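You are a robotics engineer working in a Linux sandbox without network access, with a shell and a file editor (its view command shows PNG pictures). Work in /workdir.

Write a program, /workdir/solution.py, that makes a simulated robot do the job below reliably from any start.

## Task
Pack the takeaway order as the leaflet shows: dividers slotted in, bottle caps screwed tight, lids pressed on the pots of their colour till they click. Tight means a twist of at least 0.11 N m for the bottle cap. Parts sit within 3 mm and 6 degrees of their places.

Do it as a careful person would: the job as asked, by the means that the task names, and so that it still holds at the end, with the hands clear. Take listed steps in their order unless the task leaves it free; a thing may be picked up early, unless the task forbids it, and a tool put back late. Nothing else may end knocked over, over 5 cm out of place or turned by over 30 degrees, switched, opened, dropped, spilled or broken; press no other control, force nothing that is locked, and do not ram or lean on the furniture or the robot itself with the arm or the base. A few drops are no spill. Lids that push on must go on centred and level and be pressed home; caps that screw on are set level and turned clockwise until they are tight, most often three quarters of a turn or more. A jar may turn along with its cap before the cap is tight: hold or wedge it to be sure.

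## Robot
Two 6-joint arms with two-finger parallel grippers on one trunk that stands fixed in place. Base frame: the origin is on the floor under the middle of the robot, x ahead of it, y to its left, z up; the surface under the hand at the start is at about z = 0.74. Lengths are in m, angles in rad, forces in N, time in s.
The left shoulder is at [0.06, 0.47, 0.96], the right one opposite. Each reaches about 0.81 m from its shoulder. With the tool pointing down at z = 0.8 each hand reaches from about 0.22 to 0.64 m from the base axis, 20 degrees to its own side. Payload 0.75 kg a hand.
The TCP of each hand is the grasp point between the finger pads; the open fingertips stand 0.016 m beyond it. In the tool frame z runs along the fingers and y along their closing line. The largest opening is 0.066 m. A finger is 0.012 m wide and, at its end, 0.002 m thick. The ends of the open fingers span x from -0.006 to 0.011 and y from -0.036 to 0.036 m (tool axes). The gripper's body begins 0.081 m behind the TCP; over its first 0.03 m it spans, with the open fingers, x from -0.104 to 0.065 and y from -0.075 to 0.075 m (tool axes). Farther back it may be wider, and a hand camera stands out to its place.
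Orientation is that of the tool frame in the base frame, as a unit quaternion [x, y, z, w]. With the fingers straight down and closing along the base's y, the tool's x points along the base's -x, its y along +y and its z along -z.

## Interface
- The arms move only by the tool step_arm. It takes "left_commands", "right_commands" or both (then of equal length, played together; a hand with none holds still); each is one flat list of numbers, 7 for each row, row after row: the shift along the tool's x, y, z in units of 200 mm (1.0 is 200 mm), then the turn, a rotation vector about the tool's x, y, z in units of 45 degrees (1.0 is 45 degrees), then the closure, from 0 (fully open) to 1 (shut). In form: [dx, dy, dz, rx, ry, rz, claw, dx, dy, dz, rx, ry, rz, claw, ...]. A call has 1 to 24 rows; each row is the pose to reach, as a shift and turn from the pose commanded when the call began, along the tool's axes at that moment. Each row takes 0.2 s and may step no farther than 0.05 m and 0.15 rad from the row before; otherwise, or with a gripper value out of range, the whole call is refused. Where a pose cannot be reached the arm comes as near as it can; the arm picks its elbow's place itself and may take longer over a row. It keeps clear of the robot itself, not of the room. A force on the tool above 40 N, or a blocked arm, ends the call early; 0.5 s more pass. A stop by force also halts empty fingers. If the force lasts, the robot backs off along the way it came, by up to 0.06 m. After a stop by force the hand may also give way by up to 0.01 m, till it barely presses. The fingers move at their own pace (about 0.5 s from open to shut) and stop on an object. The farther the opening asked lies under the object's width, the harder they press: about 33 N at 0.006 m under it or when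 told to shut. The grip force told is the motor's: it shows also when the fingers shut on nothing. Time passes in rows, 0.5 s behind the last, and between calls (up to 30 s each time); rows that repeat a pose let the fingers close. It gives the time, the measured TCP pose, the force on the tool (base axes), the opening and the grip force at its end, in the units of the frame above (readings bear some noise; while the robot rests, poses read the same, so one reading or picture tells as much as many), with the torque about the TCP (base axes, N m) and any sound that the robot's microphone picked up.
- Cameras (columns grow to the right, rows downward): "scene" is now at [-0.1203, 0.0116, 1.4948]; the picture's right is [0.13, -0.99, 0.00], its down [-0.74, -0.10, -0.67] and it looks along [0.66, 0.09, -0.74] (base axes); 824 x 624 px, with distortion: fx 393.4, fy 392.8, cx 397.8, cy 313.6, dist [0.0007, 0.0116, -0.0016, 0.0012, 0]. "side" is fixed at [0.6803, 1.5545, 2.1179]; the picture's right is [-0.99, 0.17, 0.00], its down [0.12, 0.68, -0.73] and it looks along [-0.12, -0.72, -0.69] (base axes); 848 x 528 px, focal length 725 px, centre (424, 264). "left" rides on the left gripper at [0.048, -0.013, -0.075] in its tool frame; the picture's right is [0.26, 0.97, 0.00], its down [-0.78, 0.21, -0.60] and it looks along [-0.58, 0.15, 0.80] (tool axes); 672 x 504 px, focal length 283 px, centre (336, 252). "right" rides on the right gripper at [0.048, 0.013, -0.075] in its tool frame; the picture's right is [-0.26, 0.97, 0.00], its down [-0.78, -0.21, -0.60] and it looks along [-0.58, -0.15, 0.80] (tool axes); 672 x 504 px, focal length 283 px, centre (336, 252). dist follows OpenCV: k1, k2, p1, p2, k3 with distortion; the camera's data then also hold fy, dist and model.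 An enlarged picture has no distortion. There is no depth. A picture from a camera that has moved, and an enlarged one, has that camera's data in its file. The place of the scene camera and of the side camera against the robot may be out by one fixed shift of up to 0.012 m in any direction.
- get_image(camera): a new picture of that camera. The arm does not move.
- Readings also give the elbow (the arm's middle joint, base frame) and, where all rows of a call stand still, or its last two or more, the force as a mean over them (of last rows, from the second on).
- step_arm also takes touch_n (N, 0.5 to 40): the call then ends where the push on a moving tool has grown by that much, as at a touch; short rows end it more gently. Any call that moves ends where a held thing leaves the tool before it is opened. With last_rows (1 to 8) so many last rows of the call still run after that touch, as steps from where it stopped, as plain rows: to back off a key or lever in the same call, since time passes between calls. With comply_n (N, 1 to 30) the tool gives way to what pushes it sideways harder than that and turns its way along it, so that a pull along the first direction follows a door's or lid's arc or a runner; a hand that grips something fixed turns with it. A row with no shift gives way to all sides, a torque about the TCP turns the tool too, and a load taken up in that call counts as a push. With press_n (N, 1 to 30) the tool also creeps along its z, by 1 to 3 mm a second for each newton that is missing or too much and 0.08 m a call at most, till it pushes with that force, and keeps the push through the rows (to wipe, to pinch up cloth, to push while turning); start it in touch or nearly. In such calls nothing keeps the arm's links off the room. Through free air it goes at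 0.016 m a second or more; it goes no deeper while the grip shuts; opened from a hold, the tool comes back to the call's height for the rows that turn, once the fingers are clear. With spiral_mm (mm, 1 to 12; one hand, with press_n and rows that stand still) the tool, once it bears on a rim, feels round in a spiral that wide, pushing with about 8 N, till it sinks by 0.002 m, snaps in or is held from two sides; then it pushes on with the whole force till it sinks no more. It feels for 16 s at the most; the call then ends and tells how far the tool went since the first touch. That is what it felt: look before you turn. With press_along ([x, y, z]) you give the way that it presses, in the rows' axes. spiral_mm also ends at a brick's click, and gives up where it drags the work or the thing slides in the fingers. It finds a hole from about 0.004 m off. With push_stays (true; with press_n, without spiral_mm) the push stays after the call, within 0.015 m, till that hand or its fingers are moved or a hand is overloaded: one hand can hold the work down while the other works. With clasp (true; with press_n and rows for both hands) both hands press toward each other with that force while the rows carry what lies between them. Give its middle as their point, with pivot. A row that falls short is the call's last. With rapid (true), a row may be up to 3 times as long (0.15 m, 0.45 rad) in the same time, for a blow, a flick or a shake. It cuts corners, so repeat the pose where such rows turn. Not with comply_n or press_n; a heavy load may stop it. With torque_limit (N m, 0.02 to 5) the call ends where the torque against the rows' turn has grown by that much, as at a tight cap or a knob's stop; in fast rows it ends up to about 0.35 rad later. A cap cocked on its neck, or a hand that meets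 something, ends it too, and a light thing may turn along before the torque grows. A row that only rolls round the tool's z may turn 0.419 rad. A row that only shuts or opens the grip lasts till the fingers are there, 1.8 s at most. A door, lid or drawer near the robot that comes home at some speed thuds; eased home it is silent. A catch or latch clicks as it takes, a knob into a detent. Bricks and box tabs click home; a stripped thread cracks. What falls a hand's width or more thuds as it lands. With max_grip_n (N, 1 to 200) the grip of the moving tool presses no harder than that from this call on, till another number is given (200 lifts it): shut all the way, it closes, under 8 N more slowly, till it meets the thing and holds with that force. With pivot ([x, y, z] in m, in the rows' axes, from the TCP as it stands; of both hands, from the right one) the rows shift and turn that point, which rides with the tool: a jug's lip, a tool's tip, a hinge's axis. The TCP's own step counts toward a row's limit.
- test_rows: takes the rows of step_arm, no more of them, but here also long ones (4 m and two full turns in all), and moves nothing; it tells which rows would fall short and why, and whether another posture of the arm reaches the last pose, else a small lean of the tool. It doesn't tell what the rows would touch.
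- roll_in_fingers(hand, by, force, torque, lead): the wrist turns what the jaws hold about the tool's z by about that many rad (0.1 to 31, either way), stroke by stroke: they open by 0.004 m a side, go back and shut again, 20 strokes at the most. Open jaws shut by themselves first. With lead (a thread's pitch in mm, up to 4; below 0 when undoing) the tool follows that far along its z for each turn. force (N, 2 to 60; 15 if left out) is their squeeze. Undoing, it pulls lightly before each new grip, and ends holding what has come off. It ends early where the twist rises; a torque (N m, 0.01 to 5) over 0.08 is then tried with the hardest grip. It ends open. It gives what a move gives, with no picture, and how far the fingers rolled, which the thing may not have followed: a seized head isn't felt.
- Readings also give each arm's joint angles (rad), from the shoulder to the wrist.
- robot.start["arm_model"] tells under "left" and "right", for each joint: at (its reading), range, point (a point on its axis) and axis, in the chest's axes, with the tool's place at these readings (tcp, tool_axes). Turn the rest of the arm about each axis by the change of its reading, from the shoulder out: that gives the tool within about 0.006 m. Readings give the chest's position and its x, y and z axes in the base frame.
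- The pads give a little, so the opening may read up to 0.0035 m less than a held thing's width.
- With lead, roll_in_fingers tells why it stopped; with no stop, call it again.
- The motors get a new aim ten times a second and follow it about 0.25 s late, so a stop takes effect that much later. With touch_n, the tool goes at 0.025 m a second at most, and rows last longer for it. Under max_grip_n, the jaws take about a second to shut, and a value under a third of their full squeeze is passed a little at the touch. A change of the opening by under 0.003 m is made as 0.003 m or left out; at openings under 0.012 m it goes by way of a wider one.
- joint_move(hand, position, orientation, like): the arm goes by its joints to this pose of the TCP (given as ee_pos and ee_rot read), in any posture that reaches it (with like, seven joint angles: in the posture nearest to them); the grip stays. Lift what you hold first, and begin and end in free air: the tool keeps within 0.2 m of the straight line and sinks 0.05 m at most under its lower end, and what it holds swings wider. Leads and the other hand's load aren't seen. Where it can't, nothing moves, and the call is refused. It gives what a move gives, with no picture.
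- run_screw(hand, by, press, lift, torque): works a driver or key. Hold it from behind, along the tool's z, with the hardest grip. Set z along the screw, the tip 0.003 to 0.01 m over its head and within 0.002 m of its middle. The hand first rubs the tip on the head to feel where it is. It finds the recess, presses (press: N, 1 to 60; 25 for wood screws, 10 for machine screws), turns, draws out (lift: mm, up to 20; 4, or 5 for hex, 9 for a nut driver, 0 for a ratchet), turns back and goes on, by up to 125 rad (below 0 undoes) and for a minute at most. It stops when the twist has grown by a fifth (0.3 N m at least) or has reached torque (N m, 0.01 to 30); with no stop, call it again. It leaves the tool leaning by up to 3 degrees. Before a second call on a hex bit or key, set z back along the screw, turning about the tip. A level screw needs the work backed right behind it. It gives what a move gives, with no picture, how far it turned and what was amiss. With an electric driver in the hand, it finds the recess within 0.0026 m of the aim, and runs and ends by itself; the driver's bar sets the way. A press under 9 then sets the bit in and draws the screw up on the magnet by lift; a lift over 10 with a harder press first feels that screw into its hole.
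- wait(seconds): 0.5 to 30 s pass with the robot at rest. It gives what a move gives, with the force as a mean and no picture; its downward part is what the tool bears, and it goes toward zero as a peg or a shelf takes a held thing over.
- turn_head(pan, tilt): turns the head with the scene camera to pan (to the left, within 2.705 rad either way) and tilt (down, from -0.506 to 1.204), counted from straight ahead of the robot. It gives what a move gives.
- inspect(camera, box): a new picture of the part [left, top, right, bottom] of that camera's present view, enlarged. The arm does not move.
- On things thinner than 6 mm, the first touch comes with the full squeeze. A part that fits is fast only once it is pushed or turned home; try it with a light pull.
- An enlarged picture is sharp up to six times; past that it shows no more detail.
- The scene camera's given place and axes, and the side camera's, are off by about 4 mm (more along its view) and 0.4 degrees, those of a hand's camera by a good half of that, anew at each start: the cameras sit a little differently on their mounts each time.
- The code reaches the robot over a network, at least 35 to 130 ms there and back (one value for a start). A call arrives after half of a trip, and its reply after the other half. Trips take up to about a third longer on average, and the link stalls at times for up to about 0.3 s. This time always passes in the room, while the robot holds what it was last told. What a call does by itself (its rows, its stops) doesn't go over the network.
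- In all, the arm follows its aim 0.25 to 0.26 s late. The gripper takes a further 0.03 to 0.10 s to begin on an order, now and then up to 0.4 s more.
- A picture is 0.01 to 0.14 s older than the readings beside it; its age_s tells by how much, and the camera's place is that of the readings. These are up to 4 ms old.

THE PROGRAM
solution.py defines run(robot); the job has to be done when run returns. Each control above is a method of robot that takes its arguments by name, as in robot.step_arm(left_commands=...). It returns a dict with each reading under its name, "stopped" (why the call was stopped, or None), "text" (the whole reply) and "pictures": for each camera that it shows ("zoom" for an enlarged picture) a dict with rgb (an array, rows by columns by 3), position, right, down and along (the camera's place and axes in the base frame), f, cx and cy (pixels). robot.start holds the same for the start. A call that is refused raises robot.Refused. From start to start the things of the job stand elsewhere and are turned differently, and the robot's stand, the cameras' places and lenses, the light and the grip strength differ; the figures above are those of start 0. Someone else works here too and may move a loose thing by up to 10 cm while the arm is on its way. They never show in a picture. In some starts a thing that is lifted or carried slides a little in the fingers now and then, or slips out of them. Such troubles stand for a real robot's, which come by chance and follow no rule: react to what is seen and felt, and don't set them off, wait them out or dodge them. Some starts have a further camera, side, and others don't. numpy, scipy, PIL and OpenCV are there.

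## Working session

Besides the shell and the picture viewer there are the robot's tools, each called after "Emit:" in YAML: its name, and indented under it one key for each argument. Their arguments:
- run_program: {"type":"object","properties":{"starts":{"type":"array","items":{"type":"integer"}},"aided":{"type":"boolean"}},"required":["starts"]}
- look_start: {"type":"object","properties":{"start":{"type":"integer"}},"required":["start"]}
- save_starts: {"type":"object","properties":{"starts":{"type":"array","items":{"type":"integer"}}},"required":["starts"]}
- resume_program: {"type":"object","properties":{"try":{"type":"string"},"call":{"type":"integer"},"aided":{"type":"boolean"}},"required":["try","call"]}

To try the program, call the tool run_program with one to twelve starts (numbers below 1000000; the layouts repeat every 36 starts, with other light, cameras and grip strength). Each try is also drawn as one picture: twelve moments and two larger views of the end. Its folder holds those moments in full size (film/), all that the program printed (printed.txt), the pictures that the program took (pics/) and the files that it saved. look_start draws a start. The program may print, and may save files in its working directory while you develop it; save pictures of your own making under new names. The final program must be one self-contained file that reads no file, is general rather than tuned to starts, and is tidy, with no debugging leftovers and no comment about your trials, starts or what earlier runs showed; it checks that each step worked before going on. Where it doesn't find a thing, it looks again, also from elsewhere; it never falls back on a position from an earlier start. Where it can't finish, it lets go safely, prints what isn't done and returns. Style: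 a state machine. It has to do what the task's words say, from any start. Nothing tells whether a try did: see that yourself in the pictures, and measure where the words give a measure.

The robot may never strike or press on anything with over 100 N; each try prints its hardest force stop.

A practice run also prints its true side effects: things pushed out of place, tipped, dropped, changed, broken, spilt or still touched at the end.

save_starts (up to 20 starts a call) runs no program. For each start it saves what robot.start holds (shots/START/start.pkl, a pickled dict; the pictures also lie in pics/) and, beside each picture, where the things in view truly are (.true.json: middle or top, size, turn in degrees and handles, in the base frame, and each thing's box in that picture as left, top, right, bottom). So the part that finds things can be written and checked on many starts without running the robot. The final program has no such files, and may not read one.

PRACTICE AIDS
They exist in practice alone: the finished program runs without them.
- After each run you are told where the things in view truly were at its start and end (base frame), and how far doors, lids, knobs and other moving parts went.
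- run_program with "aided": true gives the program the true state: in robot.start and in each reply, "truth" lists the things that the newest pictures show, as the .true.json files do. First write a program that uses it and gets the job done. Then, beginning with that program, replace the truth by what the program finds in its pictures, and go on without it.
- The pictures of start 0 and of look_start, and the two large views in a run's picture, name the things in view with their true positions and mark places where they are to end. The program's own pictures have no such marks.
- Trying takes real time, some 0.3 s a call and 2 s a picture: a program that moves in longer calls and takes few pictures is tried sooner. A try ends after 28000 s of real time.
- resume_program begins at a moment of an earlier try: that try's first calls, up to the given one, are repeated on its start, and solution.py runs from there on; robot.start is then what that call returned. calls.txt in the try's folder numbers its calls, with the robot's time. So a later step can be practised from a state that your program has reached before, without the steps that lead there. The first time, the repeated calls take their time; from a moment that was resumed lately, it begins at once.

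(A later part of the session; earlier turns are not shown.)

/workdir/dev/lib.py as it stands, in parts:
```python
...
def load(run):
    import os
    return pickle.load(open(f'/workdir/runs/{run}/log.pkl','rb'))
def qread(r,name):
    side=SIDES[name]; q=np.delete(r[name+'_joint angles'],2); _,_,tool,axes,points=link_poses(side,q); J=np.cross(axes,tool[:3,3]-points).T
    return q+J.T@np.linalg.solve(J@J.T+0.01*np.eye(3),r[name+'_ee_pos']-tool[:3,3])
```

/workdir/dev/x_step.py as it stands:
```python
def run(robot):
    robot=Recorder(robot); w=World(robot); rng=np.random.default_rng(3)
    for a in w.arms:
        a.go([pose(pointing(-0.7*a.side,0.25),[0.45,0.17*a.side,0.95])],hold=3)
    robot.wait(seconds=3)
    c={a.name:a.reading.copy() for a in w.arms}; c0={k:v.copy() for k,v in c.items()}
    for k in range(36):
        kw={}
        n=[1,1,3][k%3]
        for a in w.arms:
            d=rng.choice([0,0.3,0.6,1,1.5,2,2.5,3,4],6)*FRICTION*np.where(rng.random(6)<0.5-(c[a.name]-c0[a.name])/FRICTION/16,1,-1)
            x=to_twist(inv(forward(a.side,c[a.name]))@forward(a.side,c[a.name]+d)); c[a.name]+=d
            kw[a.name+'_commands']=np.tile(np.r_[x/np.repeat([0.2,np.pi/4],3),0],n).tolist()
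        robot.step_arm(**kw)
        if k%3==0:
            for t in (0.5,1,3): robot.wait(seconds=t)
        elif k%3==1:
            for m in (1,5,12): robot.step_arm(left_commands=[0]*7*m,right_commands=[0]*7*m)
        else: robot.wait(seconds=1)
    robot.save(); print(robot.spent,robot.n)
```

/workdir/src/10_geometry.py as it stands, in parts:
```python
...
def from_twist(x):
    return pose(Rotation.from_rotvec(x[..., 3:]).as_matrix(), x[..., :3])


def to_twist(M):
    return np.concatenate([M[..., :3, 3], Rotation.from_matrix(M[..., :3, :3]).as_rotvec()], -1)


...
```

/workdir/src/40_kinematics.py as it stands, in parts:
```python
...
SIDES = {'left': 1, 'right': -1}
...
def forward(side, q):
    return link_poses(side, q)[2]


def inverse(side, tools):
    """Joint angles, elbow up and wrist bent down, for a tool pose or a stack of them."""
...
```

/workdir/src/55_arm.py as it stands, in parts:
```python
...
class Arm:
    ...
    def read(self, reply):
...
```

```bash
cd /workdir; cat > /tmp/g4.py <<'E'
exec(open('dev/lib.py').read())
np.set_printoptions(formatter={'float':lambda v:'%5.1f'%v})
log=load('007_start5')['log']
print(log[5][2]['text'])
for name in ['left']:
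    s=SIDES[name]; q=qread(log[0][2],name); C=forward(s,q); c=q; R=[]
    for fn,kw,r in log[1:]:
        q2=qread(r,name)
        if name+'_commands' in kw:
            rows=np.reshape(kw[name+'_commands'],(-1,7)); x=rows[-1,:6]*np.repeat([0.2,np.pi/4],3); C=C@from_twist(x)
            c2=inverse(s,C)
            if len(rows)<4 and abs(rows).max()>0: print(len(rows),'row',x*1000,'got',to_twist(inv(forward(s,q))@forward(s,q2))*1000,'dc',(c2-c)*1000,'dq',(q2-q)*1000)
            c=c2
        q=q2
E
python3 /tmp/g4.py | cut -c1-200
```

```text
clock: 10.8
left_ee_pos: [0.4536, 0.1702, 0.9475]
left_ee_rot: [0.345, 0.93, -0.04, 0.118]
left_contact_force: [-0.4, -0.4, 2.2]
left_mean force: [0.49, -0.73, 2.75]
left_ft_torque: [0.26, 0.12, -0.02]
left_grip_width: 0.066
left_grip_force: 0.1
left_joint angles: [0.648, 0.342, 0.0, 1.504, 0.01, 1.045, -0.068]
left_elbow: [0.1849, 0.3751, 1.2229]
right_ee_pos: [0.45, -0.171, 0.9458]
right_ee_rot: [-0.343, 0.932, 0.044, 0.111]
right_contact_force: [-5.3, -3.2, -2.8]
right_mean force: [-6.14, -4.48, -2.26]
right_ft_torque: [0.11, -0.21, 0.0]
right_grip_width: 0.066
right_grip_force: 0.0
right_joint angles: [0.646, 0.339, 0.0, 1.511, 0.023, 1.054, -0.07]
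right_elbow: [0.185, -0.3758, 1.2229]
chest position: [-0.0, -0.0, 0.9602]
chest axes: [[1.0, 0.0, 0.0], [0.0, 1.0, 0.0], [0.0, 0.0, 1.0]]
head pan, tilt: [0.162, 0.916]
1 row [  1.6   5.5   0.7  -0.8   4.2   0.8] got [ -0.4   3.7  -0.1   0.2  -3.6   0.4] dc [-12.0   0.0   2.8   2.2   1.5 -13.6] dq [ -8.5  -0.3   0.4   2.8  -3.6 -10.0]
1 row [  9.8   3.8  19.8  -1.3  34.6  -7.1] got [  7.9   3.5  17.9   0.1  28.1  -8.3] dc [ -7.6  28.0  26.4  -1.9 -19.7  -0.2] dq [ -8.0  25.8  22.6   0.4 -20.3   0.0]
3 row [ -6.2   0.7  -6.7  -8.5 -22.6  -4.4] got [ -3.5   1.4  -2.9  -7.1  -7.3  -5.5] dc [  2.2  -6.8 -13.3  -8.9  -3.1  11.4] dq [  0.4   0.8 -12.7  -7.9   4.2  10.0]
1 row [ -2.1  -4.1 -15.0   2.2 -23.0  15.7] got [ -1.3  -2.1  -6.1   0.2 -11.4  14.5] dc [  7.7 -33.3   3.2   2.0   7.2  -9.0] dq [  4.5 -13.6   1.4  -0.2   0.9 -10.0]
1 row [  3.6  -6.0  17.8  12.3  21.2   2.1] got [ -1.5  -4.5   5.1   4.5  -7.4   5.8] dc [  8.4  33.3   8.2  10.6 -19.6  -0.2] dq [  8.0   8.4   4.5   3.7 -19.9   0.0]
3 row [ -9.6   2.2 -17.9  -6.2 -43.7  -9.1] got [ -2.7   0.1  -2.0   0.3  -7.9  -8.6] dc [ -2.8 -27.9 -17.3  -3.6   1.2   9.1] dq [ -0.2  -0.2  -7.4   0.9  -0.2   8.0]
1 row [ 15.1  -6.2  14.0   8.7  49.6  25.5] got [ 10.2  -4.5   6.7   5.4  30.6  20.8] dc [ 10.3  11.3  35.3   3.6   3.2 -18.2] dq [  7.4   0.1  26.4   2.1   4.3 -15.0]
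1 row [ -6.1   4.0   0.8  -4.7  -5.2  -6.6] got [ -5.4   0.8  -5.1   0.3 -11.0   2.0] dc [ -6.0  16.5 -27.0  -3.5   5.1   2.8] dq [ -1.4   0.5 -20.6   1.5   9.1  -4.0]
3 row [  6.6  -5.9  23.0   3.4  37.9  11.2] got [  4.4  -4.3  18.9   1.7  28.1   6.1] dc [ 12.5  44.4   8.0  -2.0 -14.5   1.3] dq [  9.3  37.3   5.2  -2.5 -14.4   4.0]
1 row [ 13.1  -2.4   8.1  10.2  44.7 -22.8] got [ 12.2  -1.1   7.7   3.4  39.1 -15.5] dc [  0.2   3.5  26.7   8.9  15.1  17.8] dq [  0.3   2.1  27.2   1.1   9.8  15.0]
1 row [ -6.2   1.1 -11.3  -0.8 -27.0   2.0] got [ -0.8  -0.3  -1.7   1.8  -0.1   2.0] dc [ -2.6 -16.7 -13.1   1.0   2.8  -4.4] dq [ -0.0  -0.6  -5.4   2.0   6.0  -3.0]
3 row [  4.1   4.0  12.1  -5.1  30.1  10.9] got [  0.9   5.1   3.2  -3.8   9.9  10.5] dc [ -5.8  27.7  -3.1  -6.9   5.2 -13.5] dq [ -9.4   9.5  -4.3  -3.5   4.6 -18.0]
1 row [ -1.4   0.6 -19.9  -4.8 -26.0  -0.7] got [  2.6  -0.4  -6.9   0.7   7.4   2.3] dc [ -0.4 -44.3   3.5  -3.7  14.6   2.8] dq [  0.1 -15.2   0.9   0.0  21.7  -2.0]
1 row [  2.6   2.2   1.5  -5.6  13.7 -16.9] got [  0.3   1.4  -0.4  -6.2   0.9 -14.9] dc [ -2.4   3.3  -0.0  -7.0  10.0  18.1] dq [ -0.4  -0.9  -0.0  -7.2   1.3  18.0]
3 row [  5.4   1.0  11.1   3.7  22.3  -1.2] got [  2.9   2.2   2.5  -2.0   6.6  -6.2] dc [ -3.8  16.7  13.1   3.7  -7.3  -4.6] dq [ -4.2  -0.0   9.7  -2.1  -3.2   3.0]
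1 row [-12.2  -5.0 -21.6   6.6 -59.0  21.0] got [ -7.6  -2.9  -8.7   4.4 -23.5  13.9] dc [  7.5 -33.4 -21.8  10.3  -3.3 -17.9] dq [  4.7  -6.1 -22.3   5.9   5.2 -12.0]
1 row [  9.8   5.1  10.8  -4.1  33.8 -21.0] got [  4.9   1.1   3.9  -0.0  12.4 -13.8] dc [ -9.7  11.3  22.2  -5.1   0.1  13.4] dq [ -2.8  -0.0  15.2  -0.3  -2.8  11.0]
3 row [-18.9   0.0 -25.6  -2.9 -84.0   0.5] got [-13.1   0.5 -16.6  -3.1 -57.2   0.5] dc [  0.7 -33.5 -35.1   1.9 -15.4   0.2] dq [  0.1 -21.3 -24.1   0.0 -11.9   0.0]
1 row [  3.1   0.9  13.3   2.1  31.4  -7.6] got [ -0.3  -0.2   1.4   1.9   5.5  -2.2] dc [ -2.2  33.2  -9.5   1.1   7.8   4.5] dq [ -0.2   6.5  -6.4   1.9   5.6   1.0]
1 row [ -5.3  -8.1  -6.6   4.4 -17.2  16.1] got [ -3.4  -6.3  -2.7   0.7  -8.6   9.5] dc [ 15.8  -6.8 -13.5   1.9   3.0  -1.3] dq [ 13.7  -0.6  -9.6  -2.1   1.5   5.0]
3 row [  1.5   3.6  15.1  11.7  35.6 -14.5] got [  0.4   1.1  12.2  11.2  28.2  -7.9] dc [-11.7  44.3 -23.0  14.2  15.3  -4.6] dq [ -6.5  37.1 -21.1  12.8  12.9  -5.0]
1 row [  0.2  -4.2   0.1  -6.7   2.2  16.9] got [  0.2  -0.8  -0.0  -4.5   2.3   8.6] dc [ 12.0  -0.0  -0.2 -10.6   1.5   0.1] dq [  3.6   0.3  -0.8  -6.1   2.4  -2.0]
1 row [  1.4  -6.9  -9.6  -3.7 -10.6  30.5] got [  2.1  -7.7   0.8   1.6   5.3  30.6] dc [ 15.8 -27.7  13.7  -7.2   2.8 -11.2] dq [ 15.9  -2.9   8.0  -2.0   0.1 -14.0]
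3 row [-12.2   0.8 -15.3   2.3 -48.8  -9.8] got [ -7.2   0.2 -11.1  -1.8 -30.2  -8.5] dc [ -2.7 -16.8 -26.4   6.9  -5.2   4.6] dq [  0.2 -14.4 -15.6   0.1  -0.3   9.0]
1 row [ 11.0   1.2   7.3  -6.7  38.8   0.4] got [  7.5   1.1   4.6  -6.4  24.0   2.3] dc [  0.2   3.5  22.2 -10.5  12.6   4.5] dq [  0.1  -0.1  18.0  -9.0   5.7   2.0]
1 row [  1.5   1.8   5.2  -8.4  11.6  16.3] got [ -0.9   0.9   0.3  -3.3  -4.7  12.9] dc [  0.1  11.1  -0.2 -10.5   0.1 -11.2] dq [ -0.6   0.3   0.5  -3.2  -5.7 -12.0]
3 row [  3.9   7.1   3.9  -8.7  17.6 -12.0] got [  2.1   6.6  -0.1  -9.1   9.4  -8.1] dc [-11.9   6.7   2.7  -8.7   7.5   4.5] dq [-10.5   0.5  -1.2  -8.8   9.4   2.0]
1 row [  0.3   5.4 -13.0  -0.3 -12.4  -0.2] got [  3.1   4.8   0.0  -0.9  13.0  -8.0] dc [-12.2 -27.7   0.7   3.5  14.7 -13.5] dq [-10.2  -0.3   0.6  -0.1  12.6  -2.0]
1 row [ 10.8  -6.0  19.9  14.5  45.9   2.7] got [  8.4  -2.1   8.7   5.6  20.0   4.5] dc [  6.4  27.9  26.2  10.6  -7.1  -1.6] dq [  1.3   0.8  31.5   4.1 -12.0  -5.0]
3 row [ -2.9  -4.8  -0.2   1.0 -18.0   2.6] got [ -2.9  -5.3   0.9   0.3 -14.8   0.7] dc [ 10.0  -3.3   5.3   1.0 -20.0   6.7] dq [ 11.6  -0.1   3.6  -0.5 -18.3  11.0]
1 row [ -2.6   5.0 -19.3  -8.9 -38.0 -23.4] got [ -1.5   1.4  -8.6  -1.4 -19.0 -12.9] dc [ -8.4 -44.3   6.3  -5.3  -0.5  18.1] dq [ -2.7 -20.4   3.9   0.5  -2.6  10.0]
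1 row [ -5.8  -0.2 -14.9   3.1 -45.6 -11.4] got [ -5.0  -0.2 -13.9   3.0 -39.6  -6.3] dc [ -1.5 -33.3   3.3   7.0 -15.3   6.7] dq [ -1.2 -30.6   2.3   6.3 -11.0   2.0]
3 row [ -2.8   1.7   4.3  -7.5   1.9   5.7] got [ -2.6   2.1  -1.3  -8.1 -10.0   3.2] dc [  0.1  16.6 -13.7  -8.8  -1.4  -1.2] dq [ -1.1  -0.4  -4.3  -8.4  -5.8   0.0]
1 row [  8.7  -3.0   8.8  14.0  28.3   4.3] got [  4.5  -2.0   3.4  11.2  12.2  -0.2] dc [  0.2   6.8  22.2  14.1   0.1 -11.5] dq [ -0.9  -0.1  13.3  12.4  -0.4  -7.0]
1 row [ -5.8  -1.0   3.1   0.9  -9.1  -4.9] got [ -2.1   0.2   3.2  -0.1  -1.4  -0.0] dc [  2.4  16.5 -18.2   1.0  -7.4   6.8] dq [ -0.0  10.7  -7.1  -0.0  -5.0   0.0]
3 row [  7.1   4.1   1.8   1.1  22.6  -1.9] got [  2.2   2.7   0.2  -0.9   8.8  -7.4] dc [ -9.9  -3.2  13.6   2.2  12.5  -9.1] dq [ -5.6  -0.3   1.6  -0.2   7.5   2.0]
```

```bash
cd /workdir && wc -l src/*.py dev/*.py && cat src/10_geometry.py src/20_shapes.py
```

```text
  140 src/10_geometry.py
  133 src/20_shapes.py
  220 src/30_vision.py
   72 src/40_kinematics.py
   84 src/50_belief.py
  144 src/55_arm.py
   46 src/60_world.py
   48 dev/base.py
   26 dev/kin0.py
   42 dev/lib.py
   10 dev/mont.py
   21 dev/rec.py
    6 dev/truth.py
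   78 dev/vis0.py
   20 dev/x_step.py
   22 dev/x_survey.py
 1112 total
"""Packs the takeaway order into its carrier, in the order of the leaflet.

Every part has a small geometric model. The edges of these models are fitted to the pictures, and one Kalman
filter keeps the poses of the parts, the cameras' mounts and the errors of the arms' joints. A planner chooses arm,
grasp and path. A state machine takes each part through find, pick, carry, set, fasten and check.
"""
import itertools
from dataclasses import dataclass

import cv2
import numpy as np
from numpy.linalg import inv, norm
from scipy.spatial import ConvexHull
from scipy.spatial.transform import Rotation

MM = 1e-3
DEG = np.pi / 180
TABLE = 0.74


# ---------------------------------------------------------------------------------------------------- geometry

def turn(axis, angle):
    """Rotation matrix, or a stack of them, about the x (0), y (1) or z (2) axis."""
    angle = np.asarray(angle, float)
    i, j = (axis + 1) % 3, (axis + 2) % 3
    R = np.zeros(angle.shape + (3, 3))
    R[..., axis, axis] = 1
    R[..., i, i] = R[..., j, j] = np.cos(angle)
    R[..., j, i] = np.sin(angle)
    R[..., i, j] = -np.sin(angle)
    return R


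def pose(R=np.eye(3), p=(0, 0, 0)):
    R, p = np.asarray(R, float), np.asarray(p, float)
    M = np.zeros(np.broadcast_shapes(R.shape[:-2], p.shape[:-1]) + (4, 4))
    M[..., :3, :3], M[..., :3, 3], M[..., 3, 3] = R, p, 1
    return M


def shift(x=0.0, y=0.0, z=0.0):
    return pose(p=np.stack(np.broadcast_arrays(x, y, z), -1))


def upright(p, yaw=0.0):
    return pose(turn(2, yaw), p)


def yaw_of(M):
    return np.arctan2(M[..., 1, 0] - M[..., 0, 1], M[..., 0, 0] + M[..., 1, 1])


def lean_of(M):
    return np.arccos(np.clip(M[..., 2, 2], -1, 1))


def wrap(angle, period=2 * np.pi):
    return (angle + period / 2) % period - period / 2


def from_twist(x):
    return pose(Rotation.from_rotvec(x[..., 3:]).as_matrix(), x[..., :3])


def to_twist(M):
    return np.concatenate([M[..., :3, 3], Rotation.from_matrix(M[..., :3, :3]).as_rotvec()], -1)


def adjoint(M):
    R = M[:3, :3]
    return np.block([[R, np.cross(M[:3, 3], R.T).T], [np.zeros((3, 3)), R]])


def carry(M, X):
    """Points X moved by the pose M, or by each of a stack of poses."""
    X = np.asarray(X, float)
    if X.ndim == 1:
        return M[..., :3, :3] @ X + M[..., :3, 3]
    return X @ np.swapaxes(M[..., :3, :3], -1, -2) + M[..., None, :3, 3]


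def box(xs, ys, zs):
    """Corners of a box whose extents are given in millimetres."""
    return np.array(list(itertools.product(xs, ys, zs))) * MM


def rings(profile, count=24):
    """Points of a body of revolution whose (radius, height) pairs are given in millimetres."""
    a = np.arange(count) * 2 * np.pi / count
    return np.concatenate([np.c_[r * np.cos(a), r * np.sin(a), np.full(count, z)] for r, z in profile]) * MM


def skin(corners, spacing):
    """Points spread over the surface of the convex hull of some corners."""
    points = []
    for a, b, c in corners[ConvexHull(corners).simplices]:
        n = int(np.ceil(2 * max(norm(a - b), norm(b - c), norm(c - a)) / spacing))
        i, j = np.triu_indices(n + 1)
        points.append((np.outer(i, a) + np.outer(j - i, b) + np.outer(n - j, c)) / n)
    points = np.concatenate(points)
    outermost = np.argsort(-norm(points - corners.mean(0), axis=1))
    points = np.concatenate([corners, points[outermost]])
    return points[np.unique(np.floor(points / spacing), axis=0, return_index=True)[1]]


class Body:
    """A union of convex parts, each kept as the planes that bound it."""

    def __init__(self, *parts):
        self.parts = parts
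        planes = [np.unique(ConvexHull(part).equations.round(5), axis=0) for part in parts]
        self.starts = np.cumsum([0] + [len(p) for p in planes[:-1]])
        planes = np.concatenate(planes)
        self.normals, self.offsets = planes[:, :3].T, planes[:, 3]
        self.corners = np.concatenate(parts)
        self.low, self.high = self.corners.min(0), self.corners.max(0)
        self.middle, self.radius = (self.low + self.high) / 2, norm(self.high - self.low) / 2

    def distance(self, X, far=0.03):
        """A lower bound on the distance of each point, negative inside and at most `far`."""
        result = np.full(X.shape[:-1], far)
        near = np.all((X > self.low - far) & (X < self.high + far), -1)
        if near.any():
            depth = np.maximum.reduceat(X[near] @ self.normals + self.offsets, self.starts, 1)
            result[near] = np.minimum(depth.min(1), far)
        return result

    def hides(self, eye, X, behind=False):
        """Whether the body lies on the line from the eye to each point, or also on its continuation."""
        ray = eye - X
        result = np.zeros(len(X), bool)
        near = norm(np.cross(self.middle - X, ray), axis=1) < self.radius * norm(ray, axis=1)
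        if near.any():
            rate = ray[near] @ self.normals + 1e-12
            t = -(X[near] @ self.normals + self.offsets + 0.3 * MM) / rate
            enter = np.maximum.reduceat(np.where(rate < 0, t, -np.inf), self.starts, 1)
            leave = np.minimum.reduceat(np.where(rate > 0, t, np.inf), self.starts, 1)
            result[near] = ((enter < leave) & (enter < 1) & ((leave > 0) | behind)).any(1)
        return result


# ------------------------------------------------------------------------------------------------------ shapes
# A shape's origin is the middle of its foot, with z up and x along its length. Sizes are in millimetres.
# A visible edge names the colour channel that rises across it, towards its `inward` side.

LIGHT, WARM, BLUE, RED, YELLOW, GREEN, DARK, ANY = range(8)


def line(a, b, inward, channel, spacing=5.0):
    """Edge samples along a straight line, as rows of point, tangent, inward direction and channel."""
    a, b = np.array(a, float), np.array(b, float)
    count = max(2, int(norm(b - a) / spacing))
    t = (np.arange(count)[:, None] + 0.5) / count
    rest = np.r_[(b - a) / norm(b - a), inward, channel]
    return np.c_[(a + t * (b - a)) * MM, np.tile(rest, (count, 1))]


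def circle(radius, height, outward, up, channel, count=40):
    """Edge samples round the z axis; the channel rises along the given mix of outward and up."""
    a = np.arange(count) * 2 * np.pi / count
    c, s, one = np.cos(a), np.sin(a), np.ones(count)
    return np.c_[radius * MM * c, radius * MM * s, height * MM * one, -s, c, 0 * one,
                 outward * c, outward * s, up * one, channel * one]


def rounded_box(length, width, height, radius):
    steps = np.linspace(0, np.pi / 2, 4)
    ball = np.array([[np.cos(a) * np.cos(b), np.sin(a) * np.cos(b), np.sin(b)] for a in steps for b in steps])
    octant = np.unique((np.array([length, width, height]) / 2 - radius + radius * ball).round(6), axis=0)
    corners = np.concatenate([octant * signs for signs in itertools.product((1, -1), repeat=3)])
    return (corners + [0, 0, height / 2]) * MM


@dataclass(eq=False)
class Shape:
    body: Body
    colour: str
    outlines: tuple = ()        # convex point sets, each with (lowest z, highest z, channel) bands of its outline
    edges: np.ndarray = None
    round: bool = False

    @property
    def size(self):
        return self.body.high - self.body.low


def whole(channel):
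    return ((-1000, 1000, channel),)


def turned_shape(profile, colour, channel, edges=None):
    return Shape(Body(rings(profile)), colour, ((rings(profile, 72), whole(channel)),), edges, True)


def carrier_shape():
    x, y, z, wall, inner = 138, 66.5, 34, 3, 96
    parts, edges = [box((-x, x), (-y, y), (0, FLOOR / MM))], []
    for s in (1, -1):
        parts += [box((-x, x), (s * y, s * (y - wall)), (0, z)), box((s * x, s * (x - wall)), (-y, y), (0, z))]
        edges += [line((-x + 4, s * y, z), (x - 4, s * y, z), (0, -s, 0), WARM, 7),
                  line((-inner + 4, s * (y - wall), z), (inner - 4, s * (y - wall), z), (0, s, 0), WARM, 7),
                  line((s * x, -y + 4, z), (s * x, y - 4, z), (-s, 0, 0), WARM, 6),
                  line((s * (x - wall), -y + 6, z), (s * (x - wall), y - 6, z), (s, 0, 0), WARM, 6)]
        for u in (1, -1):
            parts.append(box((s * inner, s * (inner + wall)), (u * 1.9, u * y), (0, z)))
            edges += [line((s * inner, u * 6, z), (s * inner, u * (y - 6), z), (s, 0, 0), WARM, 6),
                      line((s * (inner + wall), u * 6, z), (s * (inner + wall), u * (y - 6), z), (-s, 0, 0), WARM, 6)]
    return Shape(Body(*parts), 'card', (), np.concatenate(edges))


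def divider_shape(half, foot, top_slots):
    """A plate whose lower part is `foot` long from the middle, with slots from above or else one from below."""
    h, t, slot, step = 38, 1.5, 1.9, 16
    ends = [-half, *np.add.outer(top_slots, [-3.5, 3.5]).ravel(), half]
    edges = []
    for s in (1, -1):
        edges += [line((a + 1, s * t, h), (b - 1, s * t, h), (0, -s, 0), LIGHT, 4) for a, b in zip(ends[::2], ends[1::2])]
        for u in (1, -1):
            edges += [line((u * half, s * t, step + 2), (u * half, s * t, h - 1), (1, 0, 0), ANY, 2.5),
                      line((u * foot, s * t, 4), (u * foot, s * t, step - 1), (1, 0, 0), ANY, 2.5),
                      line((u * 6, s * t, 0), (u * (foot - 4), s * t, 0), (0, 0, 1), ANY, 7)]
            edges += [line((x + u * slot, s * t, 21), (x + u * slot, s * t, 35), (1, 0, 0), ANY, 3.5) for x in top_slots]
            if not top_slots:
                edges.append(line((u * slot, s * t, 3), (u * slot, s * t, 17), (1, 0, 0), ANY, 3.5))
    body = Body(box((-half, half), (-t, t), (step, h)), box((-foot, foot), (-t, t), (0, step + 1)))
    return Shape(body, 'board', (), np.concatenate(edges))


def bottle_shape():
    belly = [(24, 0), (26.2, 1.2), (27, 4), (27, 78), (26.3, 85), (24.7, 92), (22, 99), (17.3, 106.5)]
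    neck = [(15, 108), (15, 119), (14.4, 120)]
    outlines = ((rings(belly, 72), ((-1, 26, LIGHT), (40, 75, BLUE), (79, 105, LIGHT))),
                (rings(neck, 72), ((110, 121, LIGHT),)))
    edges = np.concatenate([circle(27, 76.5, 0, -1, BLUE, 60), circle(12.8, 120, 1, 0, LIGHT)])
    return Shape(Body(rings(belly[:1] + belly[2:4] + belly[5:]), rings([(15, 106), (15, 120)])),
                 'white', outlines, edges, True)


def toast_shape():
    core = np.concatenate([box((-56, 56), (-10.5, 10.5), (4, 76)), box((-52, 52), (-14.5, 14.5), (4, 76)),
                           box((-52, 52), (-10.5, 10.5), (0, 80))])
    return Shape(Body(core), 'toast', ((rounded_box(112, 29, 80, 4), whole(WARM)),))


def rack_shape():
    base = box((-85, 85), (-55, 55), (0, 7))
    return Shape(Body(base, box((-50, -40), (-52, 52), (0, 20)), box((40, 50), (-52, 52), (0, 20))), 'blue',
                 ((base, whole(BLUE)),))


def leaflet_shape():
    half, foot, top = 208, (0, 5), (150, 266)
    edges = [line((-half, *foot), (half, *foot), (0, 1, 1), LIGHT, 7)]
    edges += [line((s * half, *foot), (s * half, 60, 109), (-s, 0, 0), LIGHT, 5) for s in (1, -1)]
    corners = np.array([(s * half, y, z) for s in (1, -1) for y, z in (foot, top, (195, 0), (0, 0))]) * MM
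    return Shape(Body(corners), 'paper', (), np.concatenate(edges))


FLOOR = 3 * MM
SAUCES = {'red': RED, 'yellow': YELLOW, 'green': GREEN}
SHAPES = {
    'carrier': carrier_shape(),
    'leaflet': leaflet_shape(),
    'rack': rack_shape(),
    'long divider': divider_shape(99, 95.5, (-32.5, 32.5)),
    'short divider': divider_shape(63, 63, ()),
    'toast': toast_shape(),
    'bottle': bottle_shape(),
    'cap': turned_shape([(18.3, 0), (18.3, 13), (17.5, 15)], 'blue', BLUE),
    **{c + ' pot': turned_shape([(24, 0), (26, 3), (26, 49), (25, 52)], c, ch) for c, ch in SAUCES.items()},
    **{c + ' lid': turned_shape([(29.3, 0), (29.3, 9), (28.5, 10)], c, ch) for c, ch in SAUCES.items()},
}
```

```bash
cd /workdir && cat src/30_vision.py src/40_kinematics.py
```

```text
# ------------------------------------------------------------------------------------------------------ vision

class View:
    """A picture, with its colours scaled so that the table is a neutral grey of 128."""

    def __init__(self, picture, grey):
        self.f, self.centre = picture['f'], np.array([picture['cx'], picture['cy']])
        self.size = np.array(picture['rgb'].shape[1::-1])
        self.rgb = cv2.GaussianBlur(picture['rgb'].astype(np.float32), (0, 0), 0.7) * np.float32(128 / grey)
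        self.channels = {}

    def project(self, X):
        return self.centre + self.f * X[..., :2] / np.maximum(X[..., 2:], 1e-3)

    def contains(self, pixels, border=3):
        return np.all((pixels > border) & (pixels < self.size - border), -1)

    def channel(self, which):
        if which not in self.channels:
            r, g, b = cv2.split(self.rgb)
            self.channels[which] = {LIGHT: lambda: (r + g + b) / 3, DARK: lambda: (r + g + b) / -3,
                                    WARM: lambda: 1.5 * r - 0.5 * b, BLUE: lambda: b - r,
                                    RED: lambda: r - g - np.abs(g - b), GREEN: lambda: 1.5 * (g - r),
                                    YELLOW: lambda: 1.5 * np.minimum(r, g) - 0.5 * r - b,
                                    ANY: lambda: self.rgb}[which]()
        return self.channels[which]

    def slopes(self, channel, pixels, normals, reach):
        """Offsets along the normals, and how steeply the channel rises there."""
        s = np.arange(-np.ceil(reach) - 1, np.ceil(reach) + 1.01, 0.5)
        across = normals[:, None, ::-1] * [1, -1]
        spots = pixels[:, None] + s[:, None] * normals[:, None]
        profile = sum(sample(self.channel(channel), spots + k * across) for k in (-1.2, 0, 1.2)) / 3
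        slope = profile[:, 2:] - profile[:, :-2]
        return s[1:-1], norm(slope, axis=2) / 1.7 if channel == ANY else slope

    def edge_maps(self, channel, low, high, slack):
        """For each of eight directions, how well an edge shows within `slack` pixels, in a part of the picture."""
        part = self.channel(channel)[low[1]:high[1], low[0]:high[0]]
        gx, gy = cv2.Sobel(part, -1, 1, 0) / 8, cv2.Sobel(part, -1, 0, 1) / 8
        disc = cv2.getStructuringElement(cv2.MORPH_ELLIPSE, (2 * slack + 1,) * 2)
        maps = []
        for a in np.arange(8) * np.pi / 4:
            c, s = np.float32(np.cos(a)), np.float32(np.sin(a))
            along, across = c * gx + s * gy, s * gx - c * gy
            if channel == ANY:
                along, across = norm(along, axis=2) / 1.7, norm(across, axis=2) / 1.7
            strength = np.clip((along - np.abs(across) - 1.5) / 8, 0, 1)
            maps.append(cv2.blur(cv2.dilate(strength, disc), (slack | 1,) * 2))
        return np.array(maps)


def sample(image, pixels):
    spots = (pixels - 0.5).astype(np.float32)
    return cv2.remap(image, spots[..., 0], spots[..., 1], cv2.INTER_LINEAR, borderMode=cv2.BORDER_REPLICATE)


def outline_samples(view, M, points, bands):
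    """Edge samples on the outline that a convex set of points has, seen from the camera."""
    seen = carry(M, points)
    if seen[:, 2].min() < 5 * MM:
        return np.zeros((0, 10))
    pixels = view.project(seen)
    order = cv2.convexHull(pixels.astype(np.float32), returnPoints=False)[:, 0]
    order = np.r_[order, order[0]]
    run = np.r_[0, np.cumsum(norm(np.diff(pixels[order], axis=0), axis=1))]
    count = int(np.clip(run[-1] / 3, 24, 130))
    at = (np.arange(count) + 0.5) * run[-1] / count
    k = np.searchsorted(run, at) - 1
    a, b = points[order[k]], points[order[k + 1]]
    X = a + ((at - run[k]) / (run[k + 1] - run[k]))[:, None] * (b - a)
    rows = np.c_[X, (b - a) / norm(b - a, axis=1)[:, None], points.mean(0) - X, np.full(count, -1)]
    for low, high, channel in bands:
        rows[(X[:, 2] >= low * MM) & (X[:, 2] <= high * MM), 9] = channel
    return rows[rows[:, 9] >= 0]


class Edges:
    """The edge samples of a shape that should show in a view, when its pose in the camera's frame is M."""

    def __init__(self, view, shape, M, screens):
        rows = [outline_samples(view, M, points, bands) for points, bands in shape.outlines]
        rows = np.concatenate(rows + ([] if shape.edges is None else [shape.edges]))
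        seen = carry(M, rows[:, :3])
        keep = (seen[:, 2] > 20 * MM) & view.contains(view.project(seen))
        keep[keep] = ~shape.body.hides(inv(M)[:3, 3], rows[keep, :3])
        for body, to_body, alike in screens:
            if keep.any():
                keep[keep] = ~body.hides(to_body[:3, 3], carry(to_body, seen[keep]), alike)
        rows, seen = rows[keep], seen[keep]
        self.points, self.channels, self.pixels = rows[:, :3], rows[:, 9].astype(int), view.project(seen)
        lens = np.zeros((len(rows), 2, 3))
        lens[:, 0, 0] = lens[:, 1, 1] = view.f
        lens[:, :, 2] = view.centre - self.pixels
        moves = lens @ M[:3, :3] / seen[:, 2, None, None]
        self.flow = np.concatenate([moves, np.cross(self.points[:, None], moves)], 2)
        tangent, inward = (np.einsum('nij,nj->ni', moves, rows[:, k:k + 3]) for k in (3, 6))
        normals = tangent[:, ::-1] * [1, -1] / (norm(tangent, axis=1)[:, None] + 1e-9)
        self.normals = normals * np.where((normals * inward).sum(1) < 0, -1, 1)[:, None]
        self.rates = np.einsum('ni,nij->nj', self.normals, self.flow)

    def __len__(self):
        return len(self.points)

    def spread(self, cov):
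        """How many pixels the samples may be off, for a given covariance of the pose."""
        return np.sqrt(np.percentile(np.einsum('nij,jk,nik->n', self.flow, cov, self.flow), 80))

    def offsets(self, view, reach):
        """How far along its normal each sample finds its edge in the picture; NaN where it finds none."""
        found = np.full(len(self), np.nan)
        for channel in np.unique(self.channels):
            mine = np.flatnonzero(self.channels == channel)
            s, slope = view.slopes(channel, self.pixels[mine], self.normals[mine], reach)
            before, here, after = slope[:, :-2], slope[:, 1:-1], slope[:, 2:]
            peaks = (here >= before) & (here > after) & (here > 4)
            merit = peaks * np.sqrt(np.clip(here, 0, 40)) * np.exp(-0.7 * (s[1:-1] / reach) ** 2)
            best = np.arange(len(mine)), merit.argmax(1)
            a, b, c = before[best], here[best], after[best]
            fine = s[1:-1][best[1]] + 0.25 * (a - c) / np.minimum(a - 2 * b + c, -1e-6)
            found[mine] = np.where(peaks[best], fine, np.nan)
        return found


@dataclass
class Fit:
    twist: np.ndarray           # from the expected pose to the fitted one
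    weight: np.ndarray          # information that the picture holds on the twist
    pull: np.ndarray            # weight times the twist that the picture alone would give
    expected: int               # edge samples that should show
    matched: int                # those of them that do
    surprise: float             # squared Mahalanobis length of the twist

    @property
    def share(self):
        return self.matched / max(self.expected, 1)

    @property
    def merit(self):
        return self.matched / (self.expected + 10) - 0.004 * self.surprise


def guess_twists(view, shape, M, cov, screens, rng):
    """A few poses within the uncertainty at which the picture shows many of the shape's edges, and their slack."""
    edges = Edges(view, shape, M, screens)
    spread = edges.spread(cov)
    slack = int(np.clip(spread / 4, 2, 7))
    pick = np.unique(np.linspace(0, len(edges) - 1, 90).astype(int))
    points, channels = edges.points[pick], edges.channels[pick]
    bins = np.round(np.arctan2(*edges.normals[pick].T[::-1]) / (np.pi / 4)).astype(int) % 8
    low = np.maximum(edges.pixels.min(0) - 4 * spread - 12, 0).astype(int)
    high = np.minimum(edges.pixels.max(0) + 4 * spread + 12, view.size).astype(int)
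    maps = {c: view.edge_maps(c, low, high, slack) for c in np.unique(channels)}
    root, precision = np.linalg.cholesky(cov), inv(cov)

    def rate(twists):
        pixels = view.project(carry(M @ from_twist(twists), points))
        inside = np.all((pixels >= low) & (pixels < high), -1)
        x, y = np.moveaxis(np.clip(pixels - low, 0, high - low - 1).astype(int), -1, 0)
        total = sum((m[bins[channels == c], y[:, channels == c], x[:, channels == c]] * inside[:, channels == c]).sum(1)
                    for c, m in maps.items())
        return total / len(pick) - 0.004 * np.einsum('ni,ij,nj->n', twists, precision, twists)

    twists = 1.3 * rng.standard_normal((int(np.clip(12 * spread ** 2, 200, 2500)), 6)) @ root.T
    for scale in (0.3, 0.12):
        best = twists[np.argsort(-rate(twists))[:25]]
        twists = np.r_[best, np.repeat(best, 16, 0) + scale * rng.standard_normal((400, 6)) @ root.T]
    guesses = []
    for twist in twists[np.argsort(-rate(twists))]:
        if all(np.abs(edges.rates @ (twist - other)).mean() > slack for other in guesses):
            guesses.append(twist)
        if len(guesses) == 3:
            break
    return guesses, slack


def refine(view, shape, M, cov, screens, twist, reach):
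    """Robust least squares on the edges, with an unknown common bias of the edges as a seventh value."""
    prior = np.zeros((7, 7))
    prior[:6, :6], prior[6, 6] = inv(cov), 1 / 0.3 ** 2
    reaches = [r for r in (reach, reach / 2) if r > 2.2] + [2.0, 1.5]
    for reach in reaches:
        edges = Edges(view, shape, M @ from_twist(twist), screens)
        offsets = edges.offsets(view, reach)
        ok = np.isfinite(offsets)
        if ok.sum() < 8:
            return Fit(twist, np.zeros((6, 6)), np.zeros(6), len(edges), 0, 0.0)
        J, offsets = np.c_[edges.rates, edges.channels != ANY][ok], offsets[ok]
        step = np.zeros(7)
        for scale in np.array([0.8, 0.5, 0.35, 0.3]) * reach:
            w = min(1, 50 / ok.sum()) / (0.3 * reach) ** 2 / (1 + ((offsets - J @ step) / scale) ** 2) ** 2
            H, g = J.T * w @ J, J.T * w @ offsets
            step = np.linalg.solve(H + prior, g - prior[:, :6] @ twist)
        start, twist = twist, to_twist(from_twist(twist) @ from_twist(step[:6]))
    share = H[:6, 6] / (H[6, 6] + prior[6, 6])
    weight = H[:6, :6] - np.outer(share, H[6, :6])
    return Fit(twist, weight, g[:6] - share * g[6] + weight @ start, len(edges),
               int((np.abs(offsets - J @ step) < 0.9).sum()), twist @ prior[:6, :6] @ twist)


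def fit_shape(view, shape, M, cov, screens, rng):
    """Fits a shape near its expected pose M in the camera's frame. None if too little of it should show."""
    edges = Edges(view, shape, M, screens)
    if len(edges) < 16:
        return None
    if shape.round:
        cov = cov * np.outer(*[[1, 1, 1, 1, 1, 0]] * 2)
    cov = cov + np.diag([0.1 * MM] * 3 + [0.05 * DEG] * 3) ** 2
    spread = edges.spread(cov)
    if spread < 6:
        fits = [refine(view, shape, M, cov, screens, np.zeros(6), 1 + 1.5 * spread)]
        if spread < 1.2 or fits[0].share > 0.8:
            return fits[0]
    else:
        fits = []
    guesses, slack = guess_twists(view, shape, M, cov, screens, rng)
    fits += [refine(view, shape, M, cov, screens, guess, 1.5 * slack + 1) for guess in guesses]
    return max(fits, key=lambda fit: fit.merit)


# -------------------------------------------------------------------------------------------------- kinematics

SIDES = {'left': 1, 'right': -1}
UPPER_ARM = np.array([0.06, 0.0, 0.3])
FOREARM = 0.3
HAND = 0.2
OPENING = 66 * MM
JOINT_LOW = np.array([-3.0, -1.75, 0.56, -2.9, 0.25, -2.9])
JOINT_HIGH = np.array([3.0, 1.17, 2.9, 2.9, 2.1, 2.9])
WRIST_TO_TOOL = np.array([[0, 0, 1], [0, 1, 0], [-1, 0, 0.0]])
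CAMERA_MOUNTS = {'left': [0.0479, -0.0126, -0.0755, -0.5432, -0.4187, 1.2648],
                 'right': [0.0479, 0.0128, -0.0757, -0.4477, -0.5833, 1.7590]}

# One finger, from its tip's inner face outwards, and the rest of the hand, in the tool's frame.
FINGERTIP = np.array([[-1.4, 0, 16], [8.6, 0, 16], [8.6, 1.6, 16], [-1.4, 1.6, 16], [-22.1, 5.6, -42],
                      [15.6, 5.3, -42], [20.1, 27.4, -42], [-23.5, 27.4, -42]]) * MM
KNUCKLE = np.concatenate([FINGERTIP[4:], box((-28, 31), (6.5, 29), (-52, -59)), box((-24, 24), (7, 30), (-82, -83))])
PALM = (box((-30, 28), (-76, 76), (-81, -104)), box((-42, 42), (-20, 20), (-92, -106)),
        box((-26, 26), (-26, 26), (-104, -215)), box((-116, -58), (-23, 23), (-84, -142)),
        box((-60, -20), (-14, 14), (-108, -142)))
FINGER_SHAPES = {s: Shape(Body(FINGERTIP * [1, s, 1]), 'dark', ((FINGERTIP * [1, s, 1], ((-30, 20, DARK),)),))
                 for s in (1, -1)}
FINGER_BODIES = {s: Body(FINGERTIP * [1, s, 1], KNUCKLE * [1, s, 1]) for s in (1, -1)}
PALM_BODY = Body(*PALM)
LENS_HOUSING = box((-11, 11), (-11, 11), (-25, -3))
FOREARM_BODY = Body(box((-30, 200), (-22, 22), (-22, 22)), box((200, 320), (-34, 34), (-30, 30)))
PLATFORM = Body(box((-300, 177), (-625, 625), (740, 835)),
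                *[rings([(70, 830), (70, 990)], 12) + [0.06, 0.47 * s, 0] for s in (1, -1)])
UPPER_ARM_BODY = Body(box((-25, 25), (-30, 30), (-30, 300)), box((-25, 90), (-40, 40), (240, 330)))


def shoulder(side):
    return np.array([0.06, 0.47 * side, 0.96])


def link_poses(side, q):
    """Poses of upper arm, forearm and tool, and the six joints' axes and points on them."""
    R1 = turn(2, -side * q[0]) @ turn(1, q[1])
    R2 = R1 @ turn(1, q[2] - np.pi / 2)
    R3 = R2 @ turn(0, -side * q[3])
    R5 = R3 @ turn(1, q[4]) @ turn(0, -side * q[5])
    p0 = shoulder(side)
    elbow = p0 + R1 @ UPPER_ARM
    wrist = elbow + FOREARM * R2[:, 0]
    axes = np.array([[0, 0, -side], R1[:, 1], R1[:, 1], -side * R2[:, 0], R3[:, 1], -side * R5[:, 0]])
    tool = pose(R5 @ WRIST_TO_TOOL, wrist + HAND * R5[:, 0])
    return pose(R1, p0), pose(R3, elbow), tool, axes, np.array([p0, p0, elbow, wrist, wrist, wrist])


def forward(side, q):
    return link_poses(side, q)[2]


def inverse(side, tools):
    """Joint angles, elbow up and wrist bent down, for a tool pose or a stack of them."""
    w = tools[..., :3, 3] - HAND * tools[..., :3, 2] - shoulder(side)
    upper, kink = norm(UPPER_ARM), np.arctan2(UPPER_ARM[0], UPPER_ARM[2])
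    bend = np.arccos(np.clip(((w ** 2).sum(-1) - upper ** 2 - FOREARM ** 2) / (2 * upper * FOREARM), -1, 1))
    heading = np.arctan2(w[..., 1], w[..., 0])
    q1 = (np.arctan2(np.hypot(w[..., 0], w[..., 1]), w[..., 2]) - kink
          - np.arctan2(FOREARM * np.sin(bend), upper + FOREARM * np.cos(bend)))
    forearm = turn(2, heading) @ turn(1, q1 + bend + kink - np.pi / 2)
    M = np.swapaxes(forearm, -1, -2) @ tools[..., :3, :3] @ WRIST_TO_TOOL.T
    return np.stack([-side * heading, q1, bend + kink, -side * np.arctan2(M[..., 1, 0], -M[..., 2, 0]),
                     np.arccos(np.clip(M[..., 0, 0], -1, 1)), -side * np.arctan2(M[..., 0, 1], M[..., 0, 2])], -1)


def pointing(heading, lean):
    """A tool that points down, leaning towards the heading, and closes along a level line."""
    return turn(2, heading) @ turn(1, -np.asarray(lean)) @ np.diag([-1.0, 1.0, -1.0])
```

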